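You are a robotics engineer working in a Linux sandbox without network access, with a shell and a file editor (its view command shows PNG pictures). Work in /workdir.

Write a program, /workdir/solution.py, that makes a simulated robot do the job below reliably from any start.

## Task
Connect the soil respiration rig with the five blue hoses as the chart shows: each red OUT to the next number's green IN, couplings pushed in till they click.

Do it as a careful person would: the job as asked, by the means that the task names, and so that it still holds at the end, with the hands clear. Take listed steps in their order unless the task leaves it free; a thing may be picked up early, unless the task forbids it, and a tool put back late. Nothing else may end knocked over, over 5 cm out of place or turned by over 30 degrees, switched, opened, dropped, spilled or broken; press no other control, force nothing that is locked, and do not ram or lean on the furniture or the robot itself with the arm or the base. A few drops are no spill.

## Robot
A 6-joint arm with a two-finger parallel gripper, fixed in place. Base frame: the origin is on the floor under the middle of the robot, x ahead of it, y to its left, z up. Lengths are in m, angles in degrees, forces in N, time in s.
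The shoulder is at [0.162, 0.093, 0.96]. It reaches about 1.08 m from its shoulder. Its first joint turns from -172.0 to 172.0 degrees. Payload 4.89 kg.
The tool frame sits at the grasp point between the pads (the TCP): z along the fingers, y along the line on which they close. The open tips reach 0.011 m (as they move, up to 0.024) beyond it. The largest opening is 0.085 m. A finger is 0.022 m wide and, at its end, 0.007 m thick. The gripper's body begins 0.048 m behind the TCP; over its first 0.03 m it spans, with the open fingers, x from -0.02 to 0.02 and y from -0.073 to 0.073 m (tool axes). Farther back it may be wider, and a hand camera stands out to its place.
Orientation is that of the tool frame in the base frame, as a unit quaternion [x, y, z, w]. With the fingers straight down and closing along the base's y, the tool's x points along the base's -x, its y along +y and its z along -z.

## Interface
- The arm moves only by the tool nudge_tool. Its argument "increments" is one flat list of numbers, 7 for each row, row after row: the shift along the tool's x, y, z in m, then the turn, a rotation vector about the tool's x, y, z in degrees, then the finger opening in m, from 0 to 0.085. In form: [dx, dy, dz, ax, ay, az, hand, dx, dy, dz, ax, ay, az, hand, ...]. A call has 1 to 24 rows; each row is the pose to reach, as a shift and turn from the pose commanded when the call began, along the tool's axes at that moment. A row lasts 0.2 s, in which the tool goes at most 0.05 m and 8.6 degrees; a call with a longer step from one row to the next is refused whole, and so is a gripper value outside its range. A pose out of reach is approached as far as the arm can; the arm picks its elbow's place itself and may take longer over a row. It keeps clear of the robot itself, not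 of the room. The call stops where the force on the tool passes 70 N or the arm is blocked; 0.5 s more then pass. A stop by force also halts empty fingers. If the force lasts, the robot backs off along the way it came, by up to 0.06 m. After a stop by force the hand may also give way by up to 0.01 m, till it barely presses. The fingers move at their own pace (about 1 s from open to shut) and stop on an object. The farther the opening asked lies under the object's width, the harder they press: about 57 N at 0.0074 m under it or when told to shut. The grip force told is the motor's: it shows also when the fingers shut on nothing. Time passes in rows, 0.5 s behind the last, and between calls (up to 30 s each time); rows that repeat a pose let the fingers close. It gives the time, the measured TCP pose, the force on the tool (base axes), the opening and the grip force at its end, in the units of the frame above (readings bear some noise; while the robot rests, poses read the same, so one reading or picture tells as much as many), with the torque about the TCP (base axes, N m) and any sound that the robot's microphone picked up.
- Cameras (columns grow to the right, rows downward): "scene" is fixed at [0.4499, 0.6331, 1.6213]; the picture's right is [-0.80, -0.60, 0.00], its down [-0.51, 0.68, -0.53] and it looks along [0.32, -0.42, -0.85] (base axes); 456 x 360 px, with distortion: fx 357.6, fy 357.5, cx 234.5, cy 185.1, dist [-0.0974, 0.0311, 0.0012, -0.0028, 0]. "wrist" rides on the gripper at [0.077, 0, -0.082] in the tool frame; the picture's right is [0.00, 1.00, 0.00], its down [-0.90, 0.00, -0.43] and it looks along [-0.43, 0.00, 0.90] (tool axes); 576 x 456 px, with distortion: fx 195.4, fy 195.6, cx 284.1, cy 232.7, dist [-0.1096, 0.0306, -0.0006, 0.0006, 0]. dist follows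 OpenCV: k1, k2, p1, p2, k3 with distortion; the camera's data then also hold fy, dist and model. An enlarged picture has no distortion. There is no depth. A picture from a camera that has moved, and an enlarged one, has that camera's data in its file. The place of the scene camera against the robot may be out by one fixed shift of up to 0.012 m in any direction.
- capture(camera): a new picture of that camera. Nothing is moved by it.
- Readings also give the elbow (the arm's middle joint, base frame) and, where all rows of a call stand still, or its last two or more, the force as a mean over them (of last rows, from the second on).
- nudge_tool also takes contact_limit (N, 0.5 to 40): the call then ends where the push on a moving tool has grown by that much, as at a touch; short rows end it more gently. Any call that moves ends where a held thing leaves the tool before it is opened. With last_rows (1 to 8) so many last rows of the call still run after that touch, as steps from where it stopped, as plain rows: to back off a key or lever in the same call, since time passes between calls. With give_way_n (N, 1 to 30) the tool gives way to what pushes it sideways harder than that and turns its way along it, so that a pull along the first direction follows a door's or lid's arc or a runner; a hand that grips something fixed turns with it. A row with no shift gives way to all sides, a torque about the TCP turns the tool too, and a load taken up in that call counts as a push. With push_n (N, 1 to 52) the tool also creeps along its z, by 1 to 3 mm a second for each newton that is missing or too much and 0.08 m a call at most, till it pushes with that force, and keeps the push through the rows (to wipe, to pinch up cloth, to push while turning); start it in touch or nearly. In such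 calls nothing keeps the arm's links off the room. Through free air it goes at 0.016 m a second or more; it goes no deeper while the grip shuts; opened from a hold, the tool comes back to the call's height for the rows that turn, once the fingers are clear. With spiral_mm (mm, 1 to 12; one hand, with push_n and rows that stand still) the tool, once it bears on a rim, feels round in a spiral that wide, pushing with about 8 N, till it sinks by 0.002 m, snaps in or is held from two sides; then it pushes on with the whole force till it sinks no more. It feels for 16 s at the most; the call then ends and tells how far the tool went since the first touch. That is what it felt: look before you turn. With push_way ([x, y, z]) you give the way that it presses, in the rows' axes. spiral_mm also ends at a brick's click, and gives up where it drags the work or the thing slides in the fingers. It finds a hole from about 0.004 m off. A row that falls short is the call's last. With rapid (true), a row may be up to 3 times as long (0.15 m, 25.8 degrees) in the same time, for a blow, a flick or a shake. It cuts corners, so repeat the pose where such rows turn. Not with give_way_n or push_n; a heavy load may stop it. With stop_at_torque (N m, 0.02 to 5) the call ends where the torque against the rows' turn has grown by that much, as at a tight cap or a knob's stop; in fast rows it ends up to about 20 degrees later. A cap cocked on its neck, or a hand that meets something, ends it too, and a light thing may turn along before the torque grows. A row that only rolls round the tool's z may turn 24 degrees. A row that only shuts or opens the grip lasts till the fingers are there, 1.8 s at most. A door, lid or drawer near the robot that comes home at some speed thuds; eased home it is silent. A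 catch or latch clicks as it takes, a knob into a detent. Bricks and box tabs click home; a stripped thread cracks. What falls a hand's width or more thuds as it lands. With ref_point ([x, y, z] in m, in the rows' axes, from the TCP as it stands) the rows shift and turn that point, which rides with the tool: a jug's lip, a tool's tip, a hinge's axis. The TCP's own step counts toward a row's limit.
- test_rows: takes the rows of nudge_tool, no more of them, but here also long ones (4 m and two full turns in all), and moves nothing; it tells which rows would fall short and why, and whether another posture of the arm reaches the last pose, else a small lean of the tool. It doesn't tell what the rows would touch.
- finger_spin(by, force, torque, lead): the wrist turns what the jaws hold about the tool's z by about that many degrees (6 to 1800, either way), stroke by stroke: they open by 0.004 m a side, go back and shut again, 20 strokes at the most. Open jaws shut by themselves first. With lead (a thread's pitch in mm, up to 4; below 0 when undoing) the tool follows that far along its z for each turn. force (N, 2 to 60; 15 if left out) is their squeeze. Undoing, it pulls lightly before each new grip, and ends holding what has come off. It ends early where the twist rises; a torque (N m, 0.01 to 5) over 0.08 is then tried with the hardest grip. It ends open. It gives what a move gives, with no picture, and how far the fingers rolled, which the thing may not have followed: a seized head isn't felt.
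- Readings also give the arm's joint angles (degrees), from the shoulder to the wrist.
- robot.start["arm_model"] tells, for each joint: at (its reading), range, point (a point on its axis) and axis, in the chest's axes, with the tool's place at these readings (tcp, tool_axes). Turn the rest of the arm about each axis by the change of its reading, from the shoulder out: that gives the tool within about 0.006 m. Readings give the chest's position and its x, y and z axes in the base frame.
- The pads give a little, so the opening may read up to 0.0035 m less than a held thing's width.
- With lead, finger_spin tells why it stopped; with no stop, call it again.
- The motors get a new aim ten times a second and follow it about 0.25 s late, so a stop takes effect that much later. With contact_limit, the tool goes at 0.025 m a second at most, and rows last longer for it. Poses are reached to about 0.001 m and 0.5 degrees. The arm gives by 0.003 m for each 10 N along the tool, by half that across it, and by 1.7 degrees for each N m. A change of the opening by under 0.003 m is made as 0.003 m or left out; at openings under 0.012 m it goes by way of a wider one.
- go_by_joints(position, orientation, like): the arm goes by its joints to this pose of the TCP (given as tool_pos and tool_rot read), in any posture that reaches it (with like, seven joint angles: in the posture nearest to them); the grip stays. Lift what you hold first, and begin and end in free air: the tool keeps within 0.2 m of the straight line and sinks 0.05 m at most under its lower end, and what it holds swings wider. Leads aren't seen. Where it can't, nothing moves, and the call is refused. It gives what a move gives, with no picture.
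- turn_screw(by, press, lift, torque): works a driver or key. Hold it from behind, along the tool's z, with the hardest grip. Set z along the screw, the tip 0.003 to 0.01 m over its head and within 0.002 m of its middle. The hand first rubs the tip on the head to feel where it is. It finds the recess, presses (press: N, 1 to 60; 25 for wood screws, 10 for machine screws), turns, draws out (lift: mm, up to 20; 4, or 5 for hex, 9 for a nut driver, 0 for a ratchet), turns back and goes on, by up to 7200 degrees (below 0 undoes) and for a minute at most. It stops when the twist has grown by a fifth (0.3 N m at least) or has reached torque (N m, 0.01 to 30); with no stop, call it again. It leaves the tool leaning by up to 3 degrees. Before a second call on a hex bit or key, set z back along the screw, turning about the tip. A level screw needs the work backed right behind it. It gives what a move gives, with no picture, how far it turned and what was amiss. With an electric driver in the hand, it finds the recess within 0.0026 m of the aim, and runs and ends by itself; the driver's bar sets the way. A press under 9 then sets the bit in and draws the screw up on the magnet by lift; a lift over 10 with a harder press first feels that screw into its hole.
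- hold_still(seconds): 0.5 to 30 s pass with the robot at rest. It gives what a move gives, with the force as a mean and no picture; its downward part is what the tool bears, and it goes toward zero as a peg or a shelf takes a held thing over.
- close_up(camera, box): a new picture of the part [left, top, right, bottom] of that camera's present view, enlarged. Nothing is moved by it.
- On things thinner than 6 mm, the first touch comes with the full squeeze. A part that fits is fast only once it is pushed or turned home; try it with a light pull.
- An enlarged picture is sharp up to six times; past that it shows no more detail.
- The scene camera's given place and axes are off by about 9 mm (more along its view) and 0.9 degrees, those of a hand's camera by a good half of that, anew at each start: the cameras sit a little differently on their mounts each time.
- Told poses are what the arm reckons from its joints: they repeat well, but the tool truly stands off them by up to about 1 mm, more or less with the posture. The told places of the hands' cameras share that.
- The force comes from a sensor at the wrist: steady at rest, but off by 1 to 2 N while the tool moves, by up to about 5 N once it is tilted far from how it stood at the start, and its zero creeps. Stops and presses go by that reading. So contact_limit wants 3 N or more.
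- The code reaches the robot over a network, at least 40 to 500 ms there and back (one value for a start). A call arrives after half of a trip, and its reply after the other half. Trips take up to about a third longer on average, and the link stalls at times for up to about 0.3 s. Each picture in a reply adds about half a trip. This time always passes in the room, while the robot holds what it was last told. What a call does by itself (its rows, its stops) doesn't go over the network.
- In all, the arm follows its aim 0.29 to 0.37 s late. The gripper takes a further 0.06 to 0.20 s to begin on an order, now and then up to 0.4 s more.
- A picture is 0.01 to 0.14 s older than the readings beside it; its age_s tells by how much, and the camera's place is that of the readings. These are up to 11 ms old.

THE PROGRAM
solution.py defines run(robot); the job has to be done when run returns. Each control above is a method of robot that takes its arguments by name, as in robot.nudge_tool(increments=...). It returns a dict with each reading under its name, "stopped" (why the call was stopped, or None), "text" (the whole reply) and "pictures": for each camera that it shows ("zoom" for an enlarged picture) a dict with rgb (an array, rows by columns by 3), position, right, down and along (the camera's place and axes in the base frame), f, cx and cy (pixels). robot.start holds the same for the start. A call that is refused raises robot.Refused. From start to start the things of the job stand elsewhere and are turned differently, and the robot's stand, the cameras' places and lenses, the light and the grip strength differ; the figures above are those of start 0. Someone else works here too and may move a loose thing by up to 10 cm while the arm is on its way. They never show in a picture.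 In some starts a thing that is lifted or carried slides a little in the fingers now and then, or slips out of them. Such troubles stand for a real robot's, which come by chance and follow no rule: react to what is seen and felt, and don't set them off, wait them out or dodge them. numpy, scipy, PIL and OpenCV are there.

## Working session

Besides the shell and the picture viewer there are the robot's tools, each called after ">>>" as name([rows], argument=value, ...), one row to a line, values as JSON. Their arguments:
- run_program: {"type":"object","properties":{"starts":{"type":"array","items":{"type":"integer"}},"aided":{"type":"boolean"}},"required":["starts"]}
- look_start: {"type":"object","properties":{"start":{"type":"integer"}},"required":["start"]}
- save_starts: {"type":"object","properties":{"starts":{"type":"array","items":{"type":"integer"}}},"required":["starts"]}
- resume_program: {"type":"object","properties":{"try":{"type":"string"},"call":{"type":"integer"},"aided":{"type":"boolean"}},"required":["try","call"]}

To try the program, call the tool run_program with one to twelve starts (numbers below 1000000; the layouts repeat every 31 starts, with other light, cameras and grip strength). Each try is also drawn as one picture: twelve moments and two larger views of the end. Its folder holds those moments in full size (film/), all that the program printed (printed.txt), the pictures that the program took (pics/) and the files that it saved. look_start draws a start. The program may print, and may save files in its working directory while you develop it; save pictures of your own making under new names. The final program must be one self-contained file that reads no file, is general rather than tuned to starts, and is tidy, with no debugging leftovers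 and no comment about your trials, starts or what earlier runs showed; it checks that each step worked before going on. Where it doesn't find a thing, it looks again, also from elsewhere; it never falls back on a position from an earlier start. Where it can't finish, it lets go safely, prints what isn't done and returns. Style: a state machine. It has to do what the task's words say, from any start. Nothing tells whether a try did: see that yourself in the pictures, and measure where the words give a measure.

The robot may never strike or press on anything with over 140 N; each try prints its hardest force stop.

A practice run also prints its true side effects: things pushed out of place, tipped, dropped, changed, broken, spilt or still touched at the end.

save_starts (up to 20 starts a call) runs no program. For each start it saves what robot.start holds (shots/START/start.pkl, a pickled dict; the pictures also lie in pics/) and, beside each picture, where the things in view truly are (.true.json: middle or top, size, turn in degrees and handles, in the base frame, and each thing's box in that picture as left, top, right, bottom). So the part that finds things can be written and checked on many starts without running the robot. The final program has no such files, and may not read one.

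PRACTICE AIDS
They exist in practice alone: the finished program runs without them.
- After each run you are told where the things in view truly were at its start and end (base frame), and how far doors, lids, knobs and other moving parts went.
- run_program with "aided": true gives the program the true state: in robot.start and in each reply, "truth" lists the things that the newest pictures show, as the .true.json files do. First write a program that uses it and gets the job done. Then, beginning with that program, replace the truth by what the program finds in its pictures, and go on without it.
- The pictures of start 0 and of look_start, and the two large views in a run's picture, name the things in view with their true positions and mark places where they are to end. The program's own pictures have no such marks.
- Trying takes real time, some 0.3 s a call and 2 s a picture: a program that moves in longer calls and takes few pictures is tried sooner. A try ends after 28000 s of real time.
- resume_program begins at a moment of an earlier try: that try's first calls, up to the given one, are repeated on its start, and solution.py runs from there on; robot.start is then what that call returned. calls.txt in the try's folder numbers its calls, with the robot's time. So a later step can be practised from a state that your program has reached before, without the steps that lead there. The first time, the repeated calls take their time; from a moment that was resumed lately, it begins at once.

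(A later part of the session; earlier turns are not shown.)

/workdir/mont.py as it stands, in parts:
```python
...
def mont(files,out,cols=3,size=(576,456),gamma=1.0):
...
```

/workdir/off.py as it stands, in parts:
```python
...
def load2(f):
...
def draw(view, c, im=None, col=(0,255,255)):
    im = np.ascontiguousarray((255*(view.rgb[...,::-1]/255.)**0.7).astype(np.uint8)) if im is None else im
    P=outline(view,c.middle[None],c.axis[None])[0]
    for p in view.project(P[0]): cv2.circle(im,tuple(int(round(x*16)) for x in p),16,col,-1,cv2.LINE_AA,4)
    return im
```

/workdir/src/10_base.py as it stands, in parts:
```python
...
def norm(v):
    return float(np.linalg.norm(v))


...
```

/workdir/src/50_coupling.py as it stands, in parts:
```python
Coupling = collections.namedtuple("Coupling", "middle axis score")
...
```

```bash
cd /workdir && cat src/80_job.py
```

```text
State = enum.Enum("State", "FIND_RIG SURVEY PICK TURN_UP CHOOSE_PORT PLUG CHECK_SEAT PRESS_HOME FETCH "
                           "BRING RECOVER PUT_DOWN LAST_LOOK END")


class Job:
    """The state machine. Each state is a method that returns the next one; a setback leads to RECOVER."""

    MOST_SETBACKS = 20

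    def __init__(self, robot):
        self.arm = Arm(robot)
        self.eye = Eye(robot, self.arm)
        self.rig = None
        self.setbacks = 0
        self.target = None          # the coupling to take next, what lies beside it, and the way to come at it
        self.held = None            # the coupling in the fingers, in the tool's frame
        self.port = None            # the port being worked on
        self.heading = None         # the level way along which the hand comes to that port
        self.side = 1               # 1 if the free end hangs left of the hand, else -1
        self.hanging = None         # where the free end of a half connected hose should hang
        self.presses = 0

    def run(self):
        state = State.FIND_RIG
        while state is not State.END:
            try:
                state = getattr(self, state.name.lower())()
            except (Setback, self.arm.robot.Refused) as setback:
                print(f"{state.name}: {setback}")
                self.setbacks += 1
                state = State.RECOVER if self.setbacks <= self.MOST_SETBACKS else State.END
        self.report()

    def report(self):
        if self.rig is None:
            print("Not done: the rig was not found, no hose is connected.")
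            return
        for first, second in self.rig.links:
            if not first.state == second.state == "home":
                print(f"Not done: {first.name} to {second.name}.")

    # Shared steps

    def back_off(self):
        """Takes the hand into the free air before the rig."""
        arm, rig = self.arm, self.rig
        ahead, left, up = rig.local(arm.pos)
        if ahead > -0.15 or up < 0.16:
            if up < 0.06:
                arm.move(arm.pos + 0.06 * Z, step=0.02)
            pos = rig.at(min(ahead, -0.16), left, max(up, 0.18))
            rot = arm.rot if arm.reaches([arm.pos, pos], arm.rot, 0.5) else self.eased(pos, arm.rot)
            arm.move(pos, rot, step=0.025)

    def eased(self, pos, rot):
        """rot, turned about the vertical so that the last joint is well off its end, on the side where it is now."""
        for swivel in (0, 15, -15, 30, -30, 50, -50):
            joints = self.arm.solve(pos, turn(Z, swivel) @ rot, 4.0)
            if joints is not None and abs(joints[5] - self.arm.joints[5]) < 120:
                return turn(Z, swivel) @ rot
        raise Setback("no pose is in reach there")

    def travel(self, pos, rot, opening=None):
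        """Goes to a pose by way of the free air before the rig."""
        self.back_off()
        ahead, left, up = self.rig.local(pos)
        above = self.rig.at(min(ahead, -0.16), left, max(up, 0.19))
        self.arm.move(above, rot if self.arm.reaches([pos, above], rot, 1.0) else self.near_to(pos, above, rot), opening)
        self.arm.move(pos, rot, step=0.025)

    def near_to(self, pos, above, rot):
        """A rotation in reach at above from which rot at pos follows without a spin of the wrist."""
        goal = self.arm.solve(pos, rot, 0.5)
        for swivel in (15, -15, 30, -30, 50, -50):
            joints = self.arm.solve(above, turn(Z, swivel) @ rot)
            if joints is not None and goal is not None and abs(joints[5] - goal[5]) < 120:
                return turn(Z, swivel) @ rot
        raise Setback("no pose is in reach there")

    def holding(self):
        return self.arm.opening < 0.002 < self.arm.gap

    def take(self):
        """Takes the target by its sleeve, after a close look from two sides."""
        arm = self.arm
        coupling, balls, wanted = self.target
        grasp = plan_grasp(arm, coupling, balls, wanted)
        if grasp is None:
            raise Setback("the coupling is out of reach")
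        hover = grasp.pos - 0.06 * grasp.belly
        views = []
        aside = [hover - 0.03 * grasp.belly - 0.04 * coupling.axis + side * grasp.rot[:, 1] for side in (0.05, -0.05, 0)]
        self.travel(next((pos for pos in aside if arm.reaches([pos, hover], grasp.rot)), hover), grasp.rot, 0.05)
        for _ in range(2):
            arm.rest(0.5)
            views.append(self.eye.enlarge(box_grid(coupling.middle, 0.036, 0.072), clear=False))
            if len(views) == 1:
                arm.move(hover, grasp.rot, step=0.02)
        found = find_couplings(views, box_grid(coupling.middle, 0.008, 0.002), directions(coupling.axis, 20, 8), 1)
        if not found:
            raise Setback("the coupling is no longer where it was")
        coupling = refine(views, found[0], 0.001, 3)
        grasp = plan_grasp(arm, coupling, balls, grasp.belly, rolls=(0, 5, -5))
        if grasp is None:
            raise Setback("the coupling is out of reach")
        arm.move(grasp.pos - 0.03 * grasp.belly, grasp.rot, grasp.opening, step=0.015)
        arm.settle(grasp.pos - 0.03 * grasp.belly, grasp.rot)
        arm.move(grasp.pos, grasp.rot, step=0.005, contact_limit=8)
        arm.grip(0.0)
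        self.held = Coupling(arm.rot.T @ (coupling.middle - arm.pos) * [1, 0, 1],
                             unit(arm.rot.T @ coupling.axis * [1, 0, 1]), 0)
        self.check_grip()
        return grasp

    def check_grip(self):
        if abs(self.arm.gap - 2 * SLEEVE_RADIUS) > 0.003:
            raise Setback("the fingers do not hold a sleeve")

    def look_at_held(self):
        """Measures how the coupling sits in the fingers now."""
        arm = self.arm
        arm.rest(0.5)
        self.check_grip()
        middle, axis = arm.pos + arm.rot @ self.held.middle, arm.rot @ self.held.axis
        belly = np.cross(axis, arm.rot[:, 1])
        for along, depth, tilts in ((0.004, 0.003, (0,)), (0.018, 0.009, range(-40, 41, 8))):
            view = self.eye.enlarge([middle + (0.03 + along) * axis, middle - (0.04 + along) * axis], clear=False)
            shifts = box_grid(0, [along, 0.001, depth], 0.001) @ np.array([axis, arm.rot[:, 1], belly])
            guess = best_of([view], middle + shifts, np.array([turn(arm.rot[:, 1], t) @ axis for t in tilts]), 0.0015)
            seen = refine([view], guess, 0.002, 5, 30, held=True)
            if seen.score > 0.35:
                self.held = Coupling(arm.rot.T @ (seen.middle - arm.pos), arm.rot.T @ seen.axis, seen.score)
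                return
        raise Setback("the coupling is not seen in the fingers")

    def upright(self, tip, heading):
        """The tool's pose that holds the coupling upright with its tip there."""
        lean = np.degrees(np.arctan2(self.held.axis[0], self.held.axis[2]))
        rot = hand_frame(-Z, heading, lean)
        return tip - rot @ (self.held.middle + TIP * self.held.axis), rot

    def way_in(self, port, heading):
        """What it costs to plug a port from that heading: the lack of room, or infinity out of reach."""
        pos, rot = self.upright(port.place + (SEATED - TIP) * Z, heading)
        places = [pos + 0.005 * Z, pos + 0.06 * Z, pos + 0.06 * Z - 0.04 * heading, pos + 0.06 * Z - 0.09 * heading]
        if not self.arm.reaches(places, rot, 4.0):
            return np.inf
        balls = self.rig.balls(without=port)
        room = min(hand_room(place, rot, 0.023, balls, self.arm.floor) for place in places)
        return 1000 * max(0.004 - room, 0)

    def let_go(self):
        """Opens round a coupling that stands in its port and draws the hand away."""
        self.arm.grip(0.023)
        self.held = None
        self.arm.move(self.arm.pos - 0.09 * self.arm.rot[:, 2], step=0.015)

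    def rise(self, port, view):
        """How far the coupling in a port stands over its seat; None if none is seen there."""
        seat = port.place + SEATED * Z
        side = unit(np.cross(Z, seat - view.pos))
        shifts = box_grid(0.005 * Z, [0.002, 0, 0.009], 0.00025) @ np.array([side, Z, Z])
        seen = best_of([view], seat + shifts, -Z[None], 0.0006)
        return seen.middle[2] - seat[2] if seen.score > 0.12 else None

    def next_work(self):
        """The state that goes on with the job when the hand is empty."""
        for first, second in self.rig.links:
            for port, other in ((first, second), (second, first)):
                if port.state == "in":
                    self.port = port
                    return State.CHECK_SEAT
                if other.state == "home" and not port.state:
                    self.port = port
                    return State.FETCH
        return State.LAST_LOOK if all(port.state for port in self.rig.ports) else State.SURVEY

    # States

    def find_rig(self):
        """Finds the ports, and from them how the hand camera truly sits."""
        arm, eye = self.arm, self.eye
        arm.move(np.r_[arm.pos[:2], max(arm.pos[2], 1.05)], opening=0.085)
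        shift = np.array([(0, 0, 0), (-0.08, 0.15, 0.05), (-0.08, -0.15, 0.05), (0.1, 0, 0.05)][self.setbacks % 4])
        views = []
        for y in (0.1, 0.3):
            eye.go(np.array([0.55, y, 1.2]) + shift, np.array([0.85, 0.2, 0.85]) + shift * [1, 1, 0], X, 12)
            views += [eye.picture([u - 112, 76, u + 112, 253]) for u in (112, 288, 464)]
        places = rough_ports(views)
        if places is None:
            raise Setback("no row of ports is seen")
        views = []
        for spots in (RIG_VIEWS, MORE_RIG_VIEWS):
            rig = Rig(places)
            arm.floor = rig.table
            for ahead, left, up, swivel, raise_by in spots:
                eye.go(rig.at(ahead, left, up), rig.at(0, left, PORT_HEIGHT), turn(Z, swivel) @ rig.ahead, raise_by)
                views += [eye.enlarge(rig.at([[-0.03], [0.03]], left + np.array(part), PORT_HEIGHT))
                          for part in ((-0.21, 0.01), (-0.01, 0.21))]
            for view in views:
                view.set_mount(np.zeros(6))
            eye.mount, places, reds = calibrate(views, rig.table + PORT_HEIGHT)
            if len(places) == 10:
                break
        rig = Rig(places)
        rig.chain(places, reds)
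        self.rig, arm.floor = rig, rig.table
        return State.SURVEY

    def survey(self):
        """Looks over the table and chooses a coupling of a hose that nothing lies on."""
        arm, rig = self.arm, self.rig
        self.back_off()
        swap = self.setbacks % 2
        spots = [(-0.29 if (number + swap) % 2 else -0.17, left) for number, left in enumerate((-0.33, -0.11, 0.11, 0.33))]
        views = []
        for ahead, left in spots if rig.local(arm.pos)[1] < 0 else spots[::-1]:
            self.eye.go(rig.at(ahead, left, 0.39), rig.at(-0.2, left, 0), rig.ahead, 22, 0.085)
            views += [self.eye.picture([u - 161, 0, u + 161, 255]) for u in (161, 415)]
        table = Table(views, rig)
        choices = []
        for index, coupling in enumerate(table.couplings):
            balls = np.r_[table.beside(index), rig.balls()]
            grasp = plan_grasp(arm, coupling, balls, -Z, rolls=(0, 5, -5))
            if grasp is not None:
                cost = grasp.cost + 1000 * max(table.burden(index) + 0.004, 0) * 2 + 20 * max(0.33 - coupling.score, 0)
                choices.append((cost, (coupling, balls, -Z)))
        if not choices:
            raise Setback("no coupling that can be taken is seen on the table")
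        self.target = min(choices, key=lambda choice: choice[0])[1]
        return State.PICK

    def pick(self):
        self.take()
        self.arm.move(self.arm.pos + 0.1 * Z, step=0.015)
        self.check_grip()
        return State.TURN_UP

    def turn_up(self):
        """Brings the coupling upright. The wrist spins while the fingers point down, so the hose hangs clear."""
        arm, rig = self.arm, self.rig
        left = np.clip(rig.local(arm.pos)[1], -0.25, 0.25)
        high = rig.at(-0.17, left, 0.25)
        arm.move(high, self.eased(high, hand_frame(unit(arm.rot[:, 0] * [1, 1, 0]), -Z, 90)), step=0.015, swing=4)
        arm.move(rig.at(-0.23, left, 0.25), hand_frame(-rig.ahead, -Z, 90), step=0.02, swing=6)
        arm.move(*self.upright(rig.at(-0.13, left, 0.18), rig.ahead), step=0.02, swing=5)
        arm.rest(1.0)
        self.look_at_held()
        middle = arm.pos + arm.rot @ self.held.middle
        scores = {}
        for side in (1, -1):
            place = middle + side * HANG_ASIDE * rig.left - HANG_BELOW * Z
            view = self.eye.enlarge(box_grid(place, [0.01, 0.05, 0.06], 0.02), clear=False)
            found = find_couplings([view], box_grid(place, 0.024, 0.003), directions(-Z, 40), 1)
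            scores[side] = found[0].score if found else 0
        self.side = max(scores, key=scores.get)
        if scores[self.side] < 0.2:
            raise Setback("the hose's other end does not hang free")
        return State.CHOOSE_PORT

    def choose_port(self):
        """Chooses an open link, and a heading with which the free end comes to hang before its second port."""
        rig, side = self.rig, self.side
        links = [sorted(link, key=lambda port: side * port.place @ rig.left)
                 for link in rig.links if not (link[0].state or link[1].state)]
        links.sort(key=lambda link: -side * link[0].place @ rig.left)
        choices = [(self.way_in(link[0], turn(Z, side * swivel) @ rig.ahead) + (45 - swivel) / 5 + rank, swivel, link[0])
                   for rank, link in enumerate(links) for swivel in (45, 38, 32, 26)]
        cost, swivel, self.port = min(choices, key=lambda choice: choice[0])
        if not np.isfinite(cost):
            raise Setback("no port is in reach with this end")
        self.heading = turn(Z, side * swivel) @ rig.ahead
        self.hanging = self.port.place + side * HANG_ASIDE * np.cross(Z, self.heading) + (SEATED - HANG_BELOW) * Z
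        pos, rot = self.upright(self.port.place + 0.06 * Z - 0.09 * self.heading, self.heading)
        self.travel(pos, rot)
        return State.PLUG

    def plug(self):
        """Sets the tip into the port, feeling for the bore if it meets the rim, and pushes till it clicks."""
        arm, port, heading = self.arm, self.port, self.heading
        arm.move(*self.upright(port.place + 0.035 * Z, heading), step=0.015, swing=4)
        self.look_at_held()
        pos, rot = self.upright(port.place, heading)
        arm.move(pos + 0.012 * Z, rot, step=0.01, swing=3)
        arm.move(pos + 0.003 * Z, rot, step=0.004, contact_limit=8)
        arm.settle(pos + 0.003 * Z, rot)
        arm.clicked = False
        for _ in range(3):
            if arm.press_down(pos[2] - 0.0055, 18) < pos[2] - 0.004:
                break
            arm.move(arm.pos + 0.002 * Z, rot)
            arm.rows([(arm.pos, arm.rot)] * 5, push_n=9, spiral_mm=6, push_way=(arm.rot.T @ -Z).tolist())
            self.check_grip()
            arm.move(*self.upright(arm.pos + arm.rot @ (self.held.middle + TIP * self.held.axis), heading), swing=2)
        else:
            raise Setback(f"the tip did not find the bore of {port.name}")
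        port.state = "in"
        corner = (rot @ [PAD_HALF, 0, PAD_END])[2]
        arm.press_down(max(pos[2] + SEATED - TIP - 0.004, port.place[2] - corner + 0.001), 46)
        self.let_go()
        self.presses = 0
        return State.CHECK_SEAT

    def check_seat(self):
        """Looks whether the sleeve sits on its collar."""
        port = self.port
        rise = self.rise(port, self.eye.enlarge([port.place - 0.02 * Z, port.place + 0.075 * Z], clear=False))
        if rise is None:
            port.state = None
            raise Setback(f"no coupling stands in {port.name}")
        if rise < 0.0022 and (self.arm.clicked or self.presses):
            port.state = "home"
            return self.next_work()
        self.target = Coupling(port.place + (SEATED + rise) * Z, -Z, 0)
        return State.PRESS_HOME

    def press_home(self):
        """Takes the ferrule, so that the pads bear on the sleeve's shoulder, and presses firmly."""
        arm = self.arm
        self.presses += 1
        if self.presses > 3:
            self.presses = 0
            raise Setback(f"the coupling in {self.port.name} does not go home")
        rot = hand_frame(-Z, self.heading, 55)
        pos = self.target.middle + (0.002 - SLEEVE_BACK) * Z - rot @ [PAD_HALF, 0, PAD_END]
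        arm.move(pos - 0.05 * self.heading, rot, 0.023, step=0.02)
        arm.move(pos, rot, step=0.005, contact_limit=8)
        arm.grip(0.0)
        arm.clicked = False
        arm.press_down(pos[2] - 0.014, 52)
        self.let_go()
        return State.CHECK_SEAT

    def fetch(self):
        """Finds the free end of the half connected hose and takes it."""
        arm, rig = self.arm, self.rig
        self.back_off()
        arm.rest(1.0)
        views = []
        for swivel in (25 * self.side, -25 * self.side):
            heading = turn(Z, swivel) @ rig.ahead
            self.eye.go(self.hanging - 0.19 * heading + 0.13 * Z, self.hanging, heading, 10, 0.085)
            views.append(self.eye.enlarge(box_grid(self.hanging, [0.02, 0.08, 0.08], 0.04)))
        found = find_couplings(views, box_grid(self.hanging, 0.05, 0.003), directions(-Z, 50), 3)
        found = [coupling for coupling in found
                 if all(norm(coupling.middle - port.place - SEATED * Z) > 0.012 for port in rig.ports if port.state)]
        if not found:
            raise Setback("the free end is not seen")
        self.target = found[0], rig.balls(), rig.ahead
        self.take()
        return State.BRING

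    def bring(self):
        """Carries the second end up before the lids and to its port."""
        arm, rig, port = self.arm, self.rig, self.port
        arm.move(arm.pos + 0.04 * Z - 0.015 * rig.ahead, step=0.01)
        cost, swivel = min((self.way_in(port, turn(Z, swivel) @ rig.ahead) + abs(swivel) / 10, swivel)
                           for swivel in (0, 10, -10, 20, -20, 30, -30))
        if not np.isfinite(cost):
            raise Setback(f"{port.name} is out of reach")
        self.heading = turn(Z, swivel) @ rig.ahead
        arm.move(*self.upright(rig.at(-0.055, rig.local(arm.pos)[1], PORT_HEIGHT + 0.035), self.heading), step=0.012, swing=4)
        arm.move(*self.upright(port.place + 0.045 * Z - 0.045 * self.heading, self.heading), step=0.012, swing=4)
        return State.PLUG

    def recover(self):
        return State.END

    def last_look(self):
        self.back_off()
        return State.END


RIG_VIEWS = [  # ahead, left, up, swivel, raise_by
    (-0.05, 0.2, 0.33, 0, 20), (-0.22, 0.12, 0.28, 0, 15), (-0.22, -0.12, 0.28, 0, 15), (-0.05, -0.2, 0.33, 0, 20),
    (-0.06, -0.08, 0.35, -60, 20), (-0.06, 0.08, 0.35, 60, 20), (-0.15, 0, 0.33, 150, 5)]
MORE_RIG_VIEWS = [(-0.12, left, 0.36, 0, 20) for left in (0.36, 0.18, 0, -0.18, -0.36)]


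def run(robot):
    Job(robot).run()
```

```bash
cd /workdir && cat dev.py off.py build.sh mont.py show.sh
```

```text
# ---------------- development logging ----------------
import pickle,warnings
np.set_printoptions(precision=4,suppress=True,linewidth=200)
LOG=[]
class Spy:
    def __init__(s,r): s.r=r; s.start=r.start; s.Refused=r.Refused; s.truth=r.start.get('truth'); s.n=0; s.t=0
    def __getattr__(s,k):
        f=getattr(s.r,k)
        def g(**kw):
            q=f(**kw); s.n+=1; s.t=q.get('time_s',s.t)
            if q.get('pictures'): s.truth=q.get('truth')
            if q.get('heard') and q['heard']!='snap': print('  heard',q['heard'],'call',s.n)
            if 'spiral_mm' in kw: print('  spiral',q.get('the tool went since the first touch'),str(q['stopped'])[17:45],'call',s.n)
            return q
        return g
def vs(views): return [('view',{k:v for k,v in w.__dict__.items() if k!='tones'}) for w in views]
def err(c,F=np.eye(3)):
    T=[t for t in (SPY.truth or []) if t['name']=='hose coupling']
    if not T: return ''
    t=min(T,key=lambda t:norm(t['centre']-c.middle))
    return '%s t%d/%d'%(((c.middle-t['centre'])@F*1000).round(1),angle(c.axis,-Z),t['tilt'])
def wrap(cls,name,after):
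    f=getattr(cls,name) if cls else globals()[name]
    def g(*a,**k):
        r=f(*a,**k); after(r,*a,**k); return r
    if cls: setattr(cls,name,g)
    else: globals()[name]=g
def _fc(r,views,spots,axes,most,*a,**k):
    LOG.append(dict(kind='find',n=SPY.n,views=vs(views),box=(spots.min(0),spots.max(0)),most=most,found=[tuple(c) for c in r],truth=SPY.truth))
wrap(None,'find_couplings',_fc)
def _rf(r,views,guess,*a,**k):
    if k.get('held'):
        LOG.append(dict(kind='held',n=SPY.n,views=vs(views),guess=tuple(guess),found=tuple(r),truth=SPY.truth,pos=JOB.arm.pos,rot=JOB.arm.rot))
        R=JOB.arm.rot; hd=unit(R[:,2]*[1,1,0]); m=R.T@(r.middle-JOB.arm.pos); ax=R.T@r.axis
        print('  held %.2f moved'%r.score,((m-JOB.held.middle)*1000).round(1),'lean %.0f'%np.degrees(np.arctan2(ax[0],ax[2])),'err',err(r,np.c_[hd,np.cross(Z,hd),Z]))
    elif len(a)==2 and a[0]==0.001: print('  close %.2f'%r.score,r.middle.round(3),err(r))
wrap(None,'refine',_rf)
def _pd(r,arm,lowest,most): print('  press',most,'%.1f'%((r-lowest)*1000),'click' if arm.clicked else '','left',arm.force.round(0))
wrap(Arm,'press_down',_pd)
def _ri(r,job,port,view):
    LOG.append(dict(kind='rise',n=SPY.n,views=vs([view]),port=port.place,found=r,truth=SPY.truth))
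    T=[t for t in (SPY.truth or []) if t['name']=='hose coupling' and norm(t['centre']-port.place)<0.04]
    print('  rise',port.name,r if r is None else round(r*1000,1),[t['centre'][2] for t in T])
wrap(Job,'rise',_ri)
def _tb(r,t,views,rig):
    LOG.append(dict(kind='table',n=SPY.n,rig={k:v for k,v in rig.__dict__.items() if k not in('ports','links')},views=vs(views),couplings=[tuple(c) for c in t.couplings],hoses=t.hoses))
    LOG[-2]['views']=[]
    print('  table',len(t.couplings),'burden',[round(t.burden(i)*1000) for i in range(len(t.couplings))])
wrap(Table,'__init__',_tb)
def _state(name):
    f=getattr(Job,name)
    def g(s):
        print(name.upper(),'call',SPY.n,'t %.0f'%SPY.t); return f(s)
    setattr(Job,name,g)
for st in State:
    if hasattr(Job,st.name.lower()): _state(st.name.lower())
def run(robot):
    global SPY,JOB
    import sys,io
    SPY=Spy(robot); JOB=Job(SPY)
    out=sys.stdout; buf=sys.stdout=io.StringIO()
    try: JOB.run()
    finally:
        sys.stdout=out; text=buf.getvalue(); open('log.txt','w').write(text)
        pickle.dump(LOG,open('d.pkl','wb'))
        for l in text.splitlines():
            if ': ' in l or 'heard' in l: print(l[:130])
        print('spirals',text.count('spiral'),'presses',text.count('PRESS_HOME call'),'home',sum(p.state=='home' for p in JOB.rig.ports) if JOB.rig else None)
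import glob,pickle,time
for f in sorted(glob.glob('/workdir/src/[0-9]*.py')): exec(compile(open(f).read(),f,'exec'))
np.set_printoptions(precision=4,suppress=True,linewidth=200)
def mk(cls,d):
    o=cls.__new__(cls); o.__dict__.update(d); return o
def load(f):
    D=pickle.load(open(f,'rb'))
    for k in ('rough','cal','table'):
        if k in D: D[k]=[mk(View,d) for d in D[k]]
    if 'rig' in D: D['rig']=mk(Rig,D['rig'])
    return D
from mont import mont
class FakeRobot:
    def __init__(s,n=0): s.start=pickle.load(open(f'/workdir/shots/{n}/start.pkl','rb'))
    def capture(s,camera): return {'pictures':{'wrist':s.start['pictures']['wrist']}}
def frame(axis,belly,al):
    axis=np.array(axis,float); belly=np.array(belly,float); c,s=np.cos(np.radians(al)),np.sin(np.radians(al))
    z=c*axis+s*belly; x=s*axis-c*belly
    return np.stack([x,np.cross(z,x),z],1)
def fakerig(x,y): return Rig(np.array([[x,y-0.275,0.847],[x,y+0.275,0.847]]))
def load2(f):
    def c(o):
        if isinstance(o,tuple) and len(o)==2 and isinstance(o[0],str) and o[0]=='view': return mk(View,o[1])
        if isinstance(o,dict): return {k:c(v) for k,v in o.items()}
        if isinstance(o,list): return [c(v) for v in o]
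        return o
    D=c(pickle.load(open(f,'rb')))
    if 'rig' in D: D['rig']=mk(Rig,D['rig'])
    return D
def draw(view, c, im=None, col=(0,255,255)):
    im = np.ascontiguousarray((255*(view.rgb[...,::-1]/255.)**0.7).astype(np.uint8)) if im is None else im
    P=outline(view,c.middle[None],c.axis[None])[0]
    for p in view.project(P[0]): cv2.circle(im,tuple(int(round(x*16)) for x in p),16,col,-1,cv2.LINE_AA,4)
    return im
#!/bin/bash
# build.sh extra...: solution.py from src plus dev files
cd /workdir; cat src/[0-9]*.py "$@" > solution.py; python3 -m py_compile solution.py
#!/usr/bin/env python3
import sys,cv2,numpy as np,os
def mont(files,out,cols=3,size=(576,456),gamma=1.0):
    ims=[]
    for f in files:
        i=cv2.imread(f) if isinstance(f,str) else f
        s=min(size[0]/i.shape[1],size[1]/i.shape[0])
        i=cv2.resize(i,None,fx=s,fy=s,interpolation=cv2.INTER_AREA if s<1 else cv2.INTER_CUBIC)
        if gamma!=1: i=(255*(i/255.)**gamma).astype(np.uint8)
        c=np.zeros((size[1],size[0],3),np.uint8); c[:min(i.shape[0],size[1]),:min(i.shape[1],size[0])]=i[:size[1],:size[0]]
        if isinstance(f,str): cv2.putText(c,os.path.basename(f)[:-4],(4,16),0,0.55,(0,255,255),1,cv2.LINE_AA)
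        ims.append(c)
    while len(ims)%cols: ims.append(np.zeros_like(ims[0]))
    cv2.imwrite(out,np.vstack([np.hstack(ims[i:i+cols]) for i in range(0,len(ims),cols)]))
if __name__=='__main__':
    cols=int(os.environ.get('C',3)); w=int(os.environ.get('W',576))
    mont(sys.argv[1:],os.environ.get('O','/workdir/pics/m.png'),cols,(w,int(w*456/576)),float(os.environ.get('G',1)))
#!/bin/bash
# show.sh [first] [count] : montage of the last run's pictures
d=$(ls -d /workdir/runs/* | tail -1); cd $d/pics; python3 /workdir/mont.py $(ls *.png | tail -n +${1:-3} | head -${2:-12})
```

```bash
cd /workdir && cat > t1.py <<'E'
from off import *
ims=[]
for s in (10,3,6,17):
    L=load2(f'runs/020_start{s}/d.pkl')
    F=[l for l in L if l['kind']=='find']
    a,b=F[-2],F[-1]
    T=[t for t in (b['truth'] or []) if t['name']=='hose coupling']
    mid=(b['box'][0]+b['box'][1])/2
    t=min(T,key=lambda t:norm(t['centre']-mid))
    print(s,'fetch found',[(c[0],c[1],round(c[2],2)) for c in a['found']],'truth',t['centre'],t['tilt'])
    c=Coupling(*a['found'][0])
    for v in a['views']+b['views']: ims.append(draw(v,c))
mont(ims,'pics/m.png',4,(480,380))
E
python3 t1.py; tail -12 runs/020_start10/log.txt
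```

```text
10 fetch found [(array([0.7209, 0.0026, 0.7932]), array([ 0.2301,  0.1733, -0.9576]), 0.44)] truth [0.72, 0.003, 0.794] 17
3 fetch found [(array([0.721 , 0.3875, 0.7959]), array([ 0.2349, -0.1689, -0.9572]), 0.36)] truth [0.721, 0.386, 0.795] 17
6 fetch found [(array([0.7718, 0.378 , 0.7964]), array([ 0.2319, -0.1783, -0.9563]), 0.45)] truth [0.772, 0.378, 0.795] 17
17 fetch found [(array([0.8211, 0.128 , 0.7937]), array([ 0.2369,  0.1788, -0.9549]), 0.44)] truth [0.821, 0.129, 0.794] 17
  press 18 -1.5  left [-2.  4. -1.]
  press 46 2.7 click left [-0.  3. -1.]
CHECK_SEAT call 92 t 139
  rise OUT 5 0.0 [0.859]
FETCH call 93 t 139
FETCH: the coupling is no longer where it was
RECOVER call 107 t 159
Not done: OUT 1 to IN 2.
Not done: OUT 2 to IN 3.
Not done: OUT 3 to IN 4.
Not done: OUT 4 to IN 5.
Not done: OUT 5 to IN 6.
```

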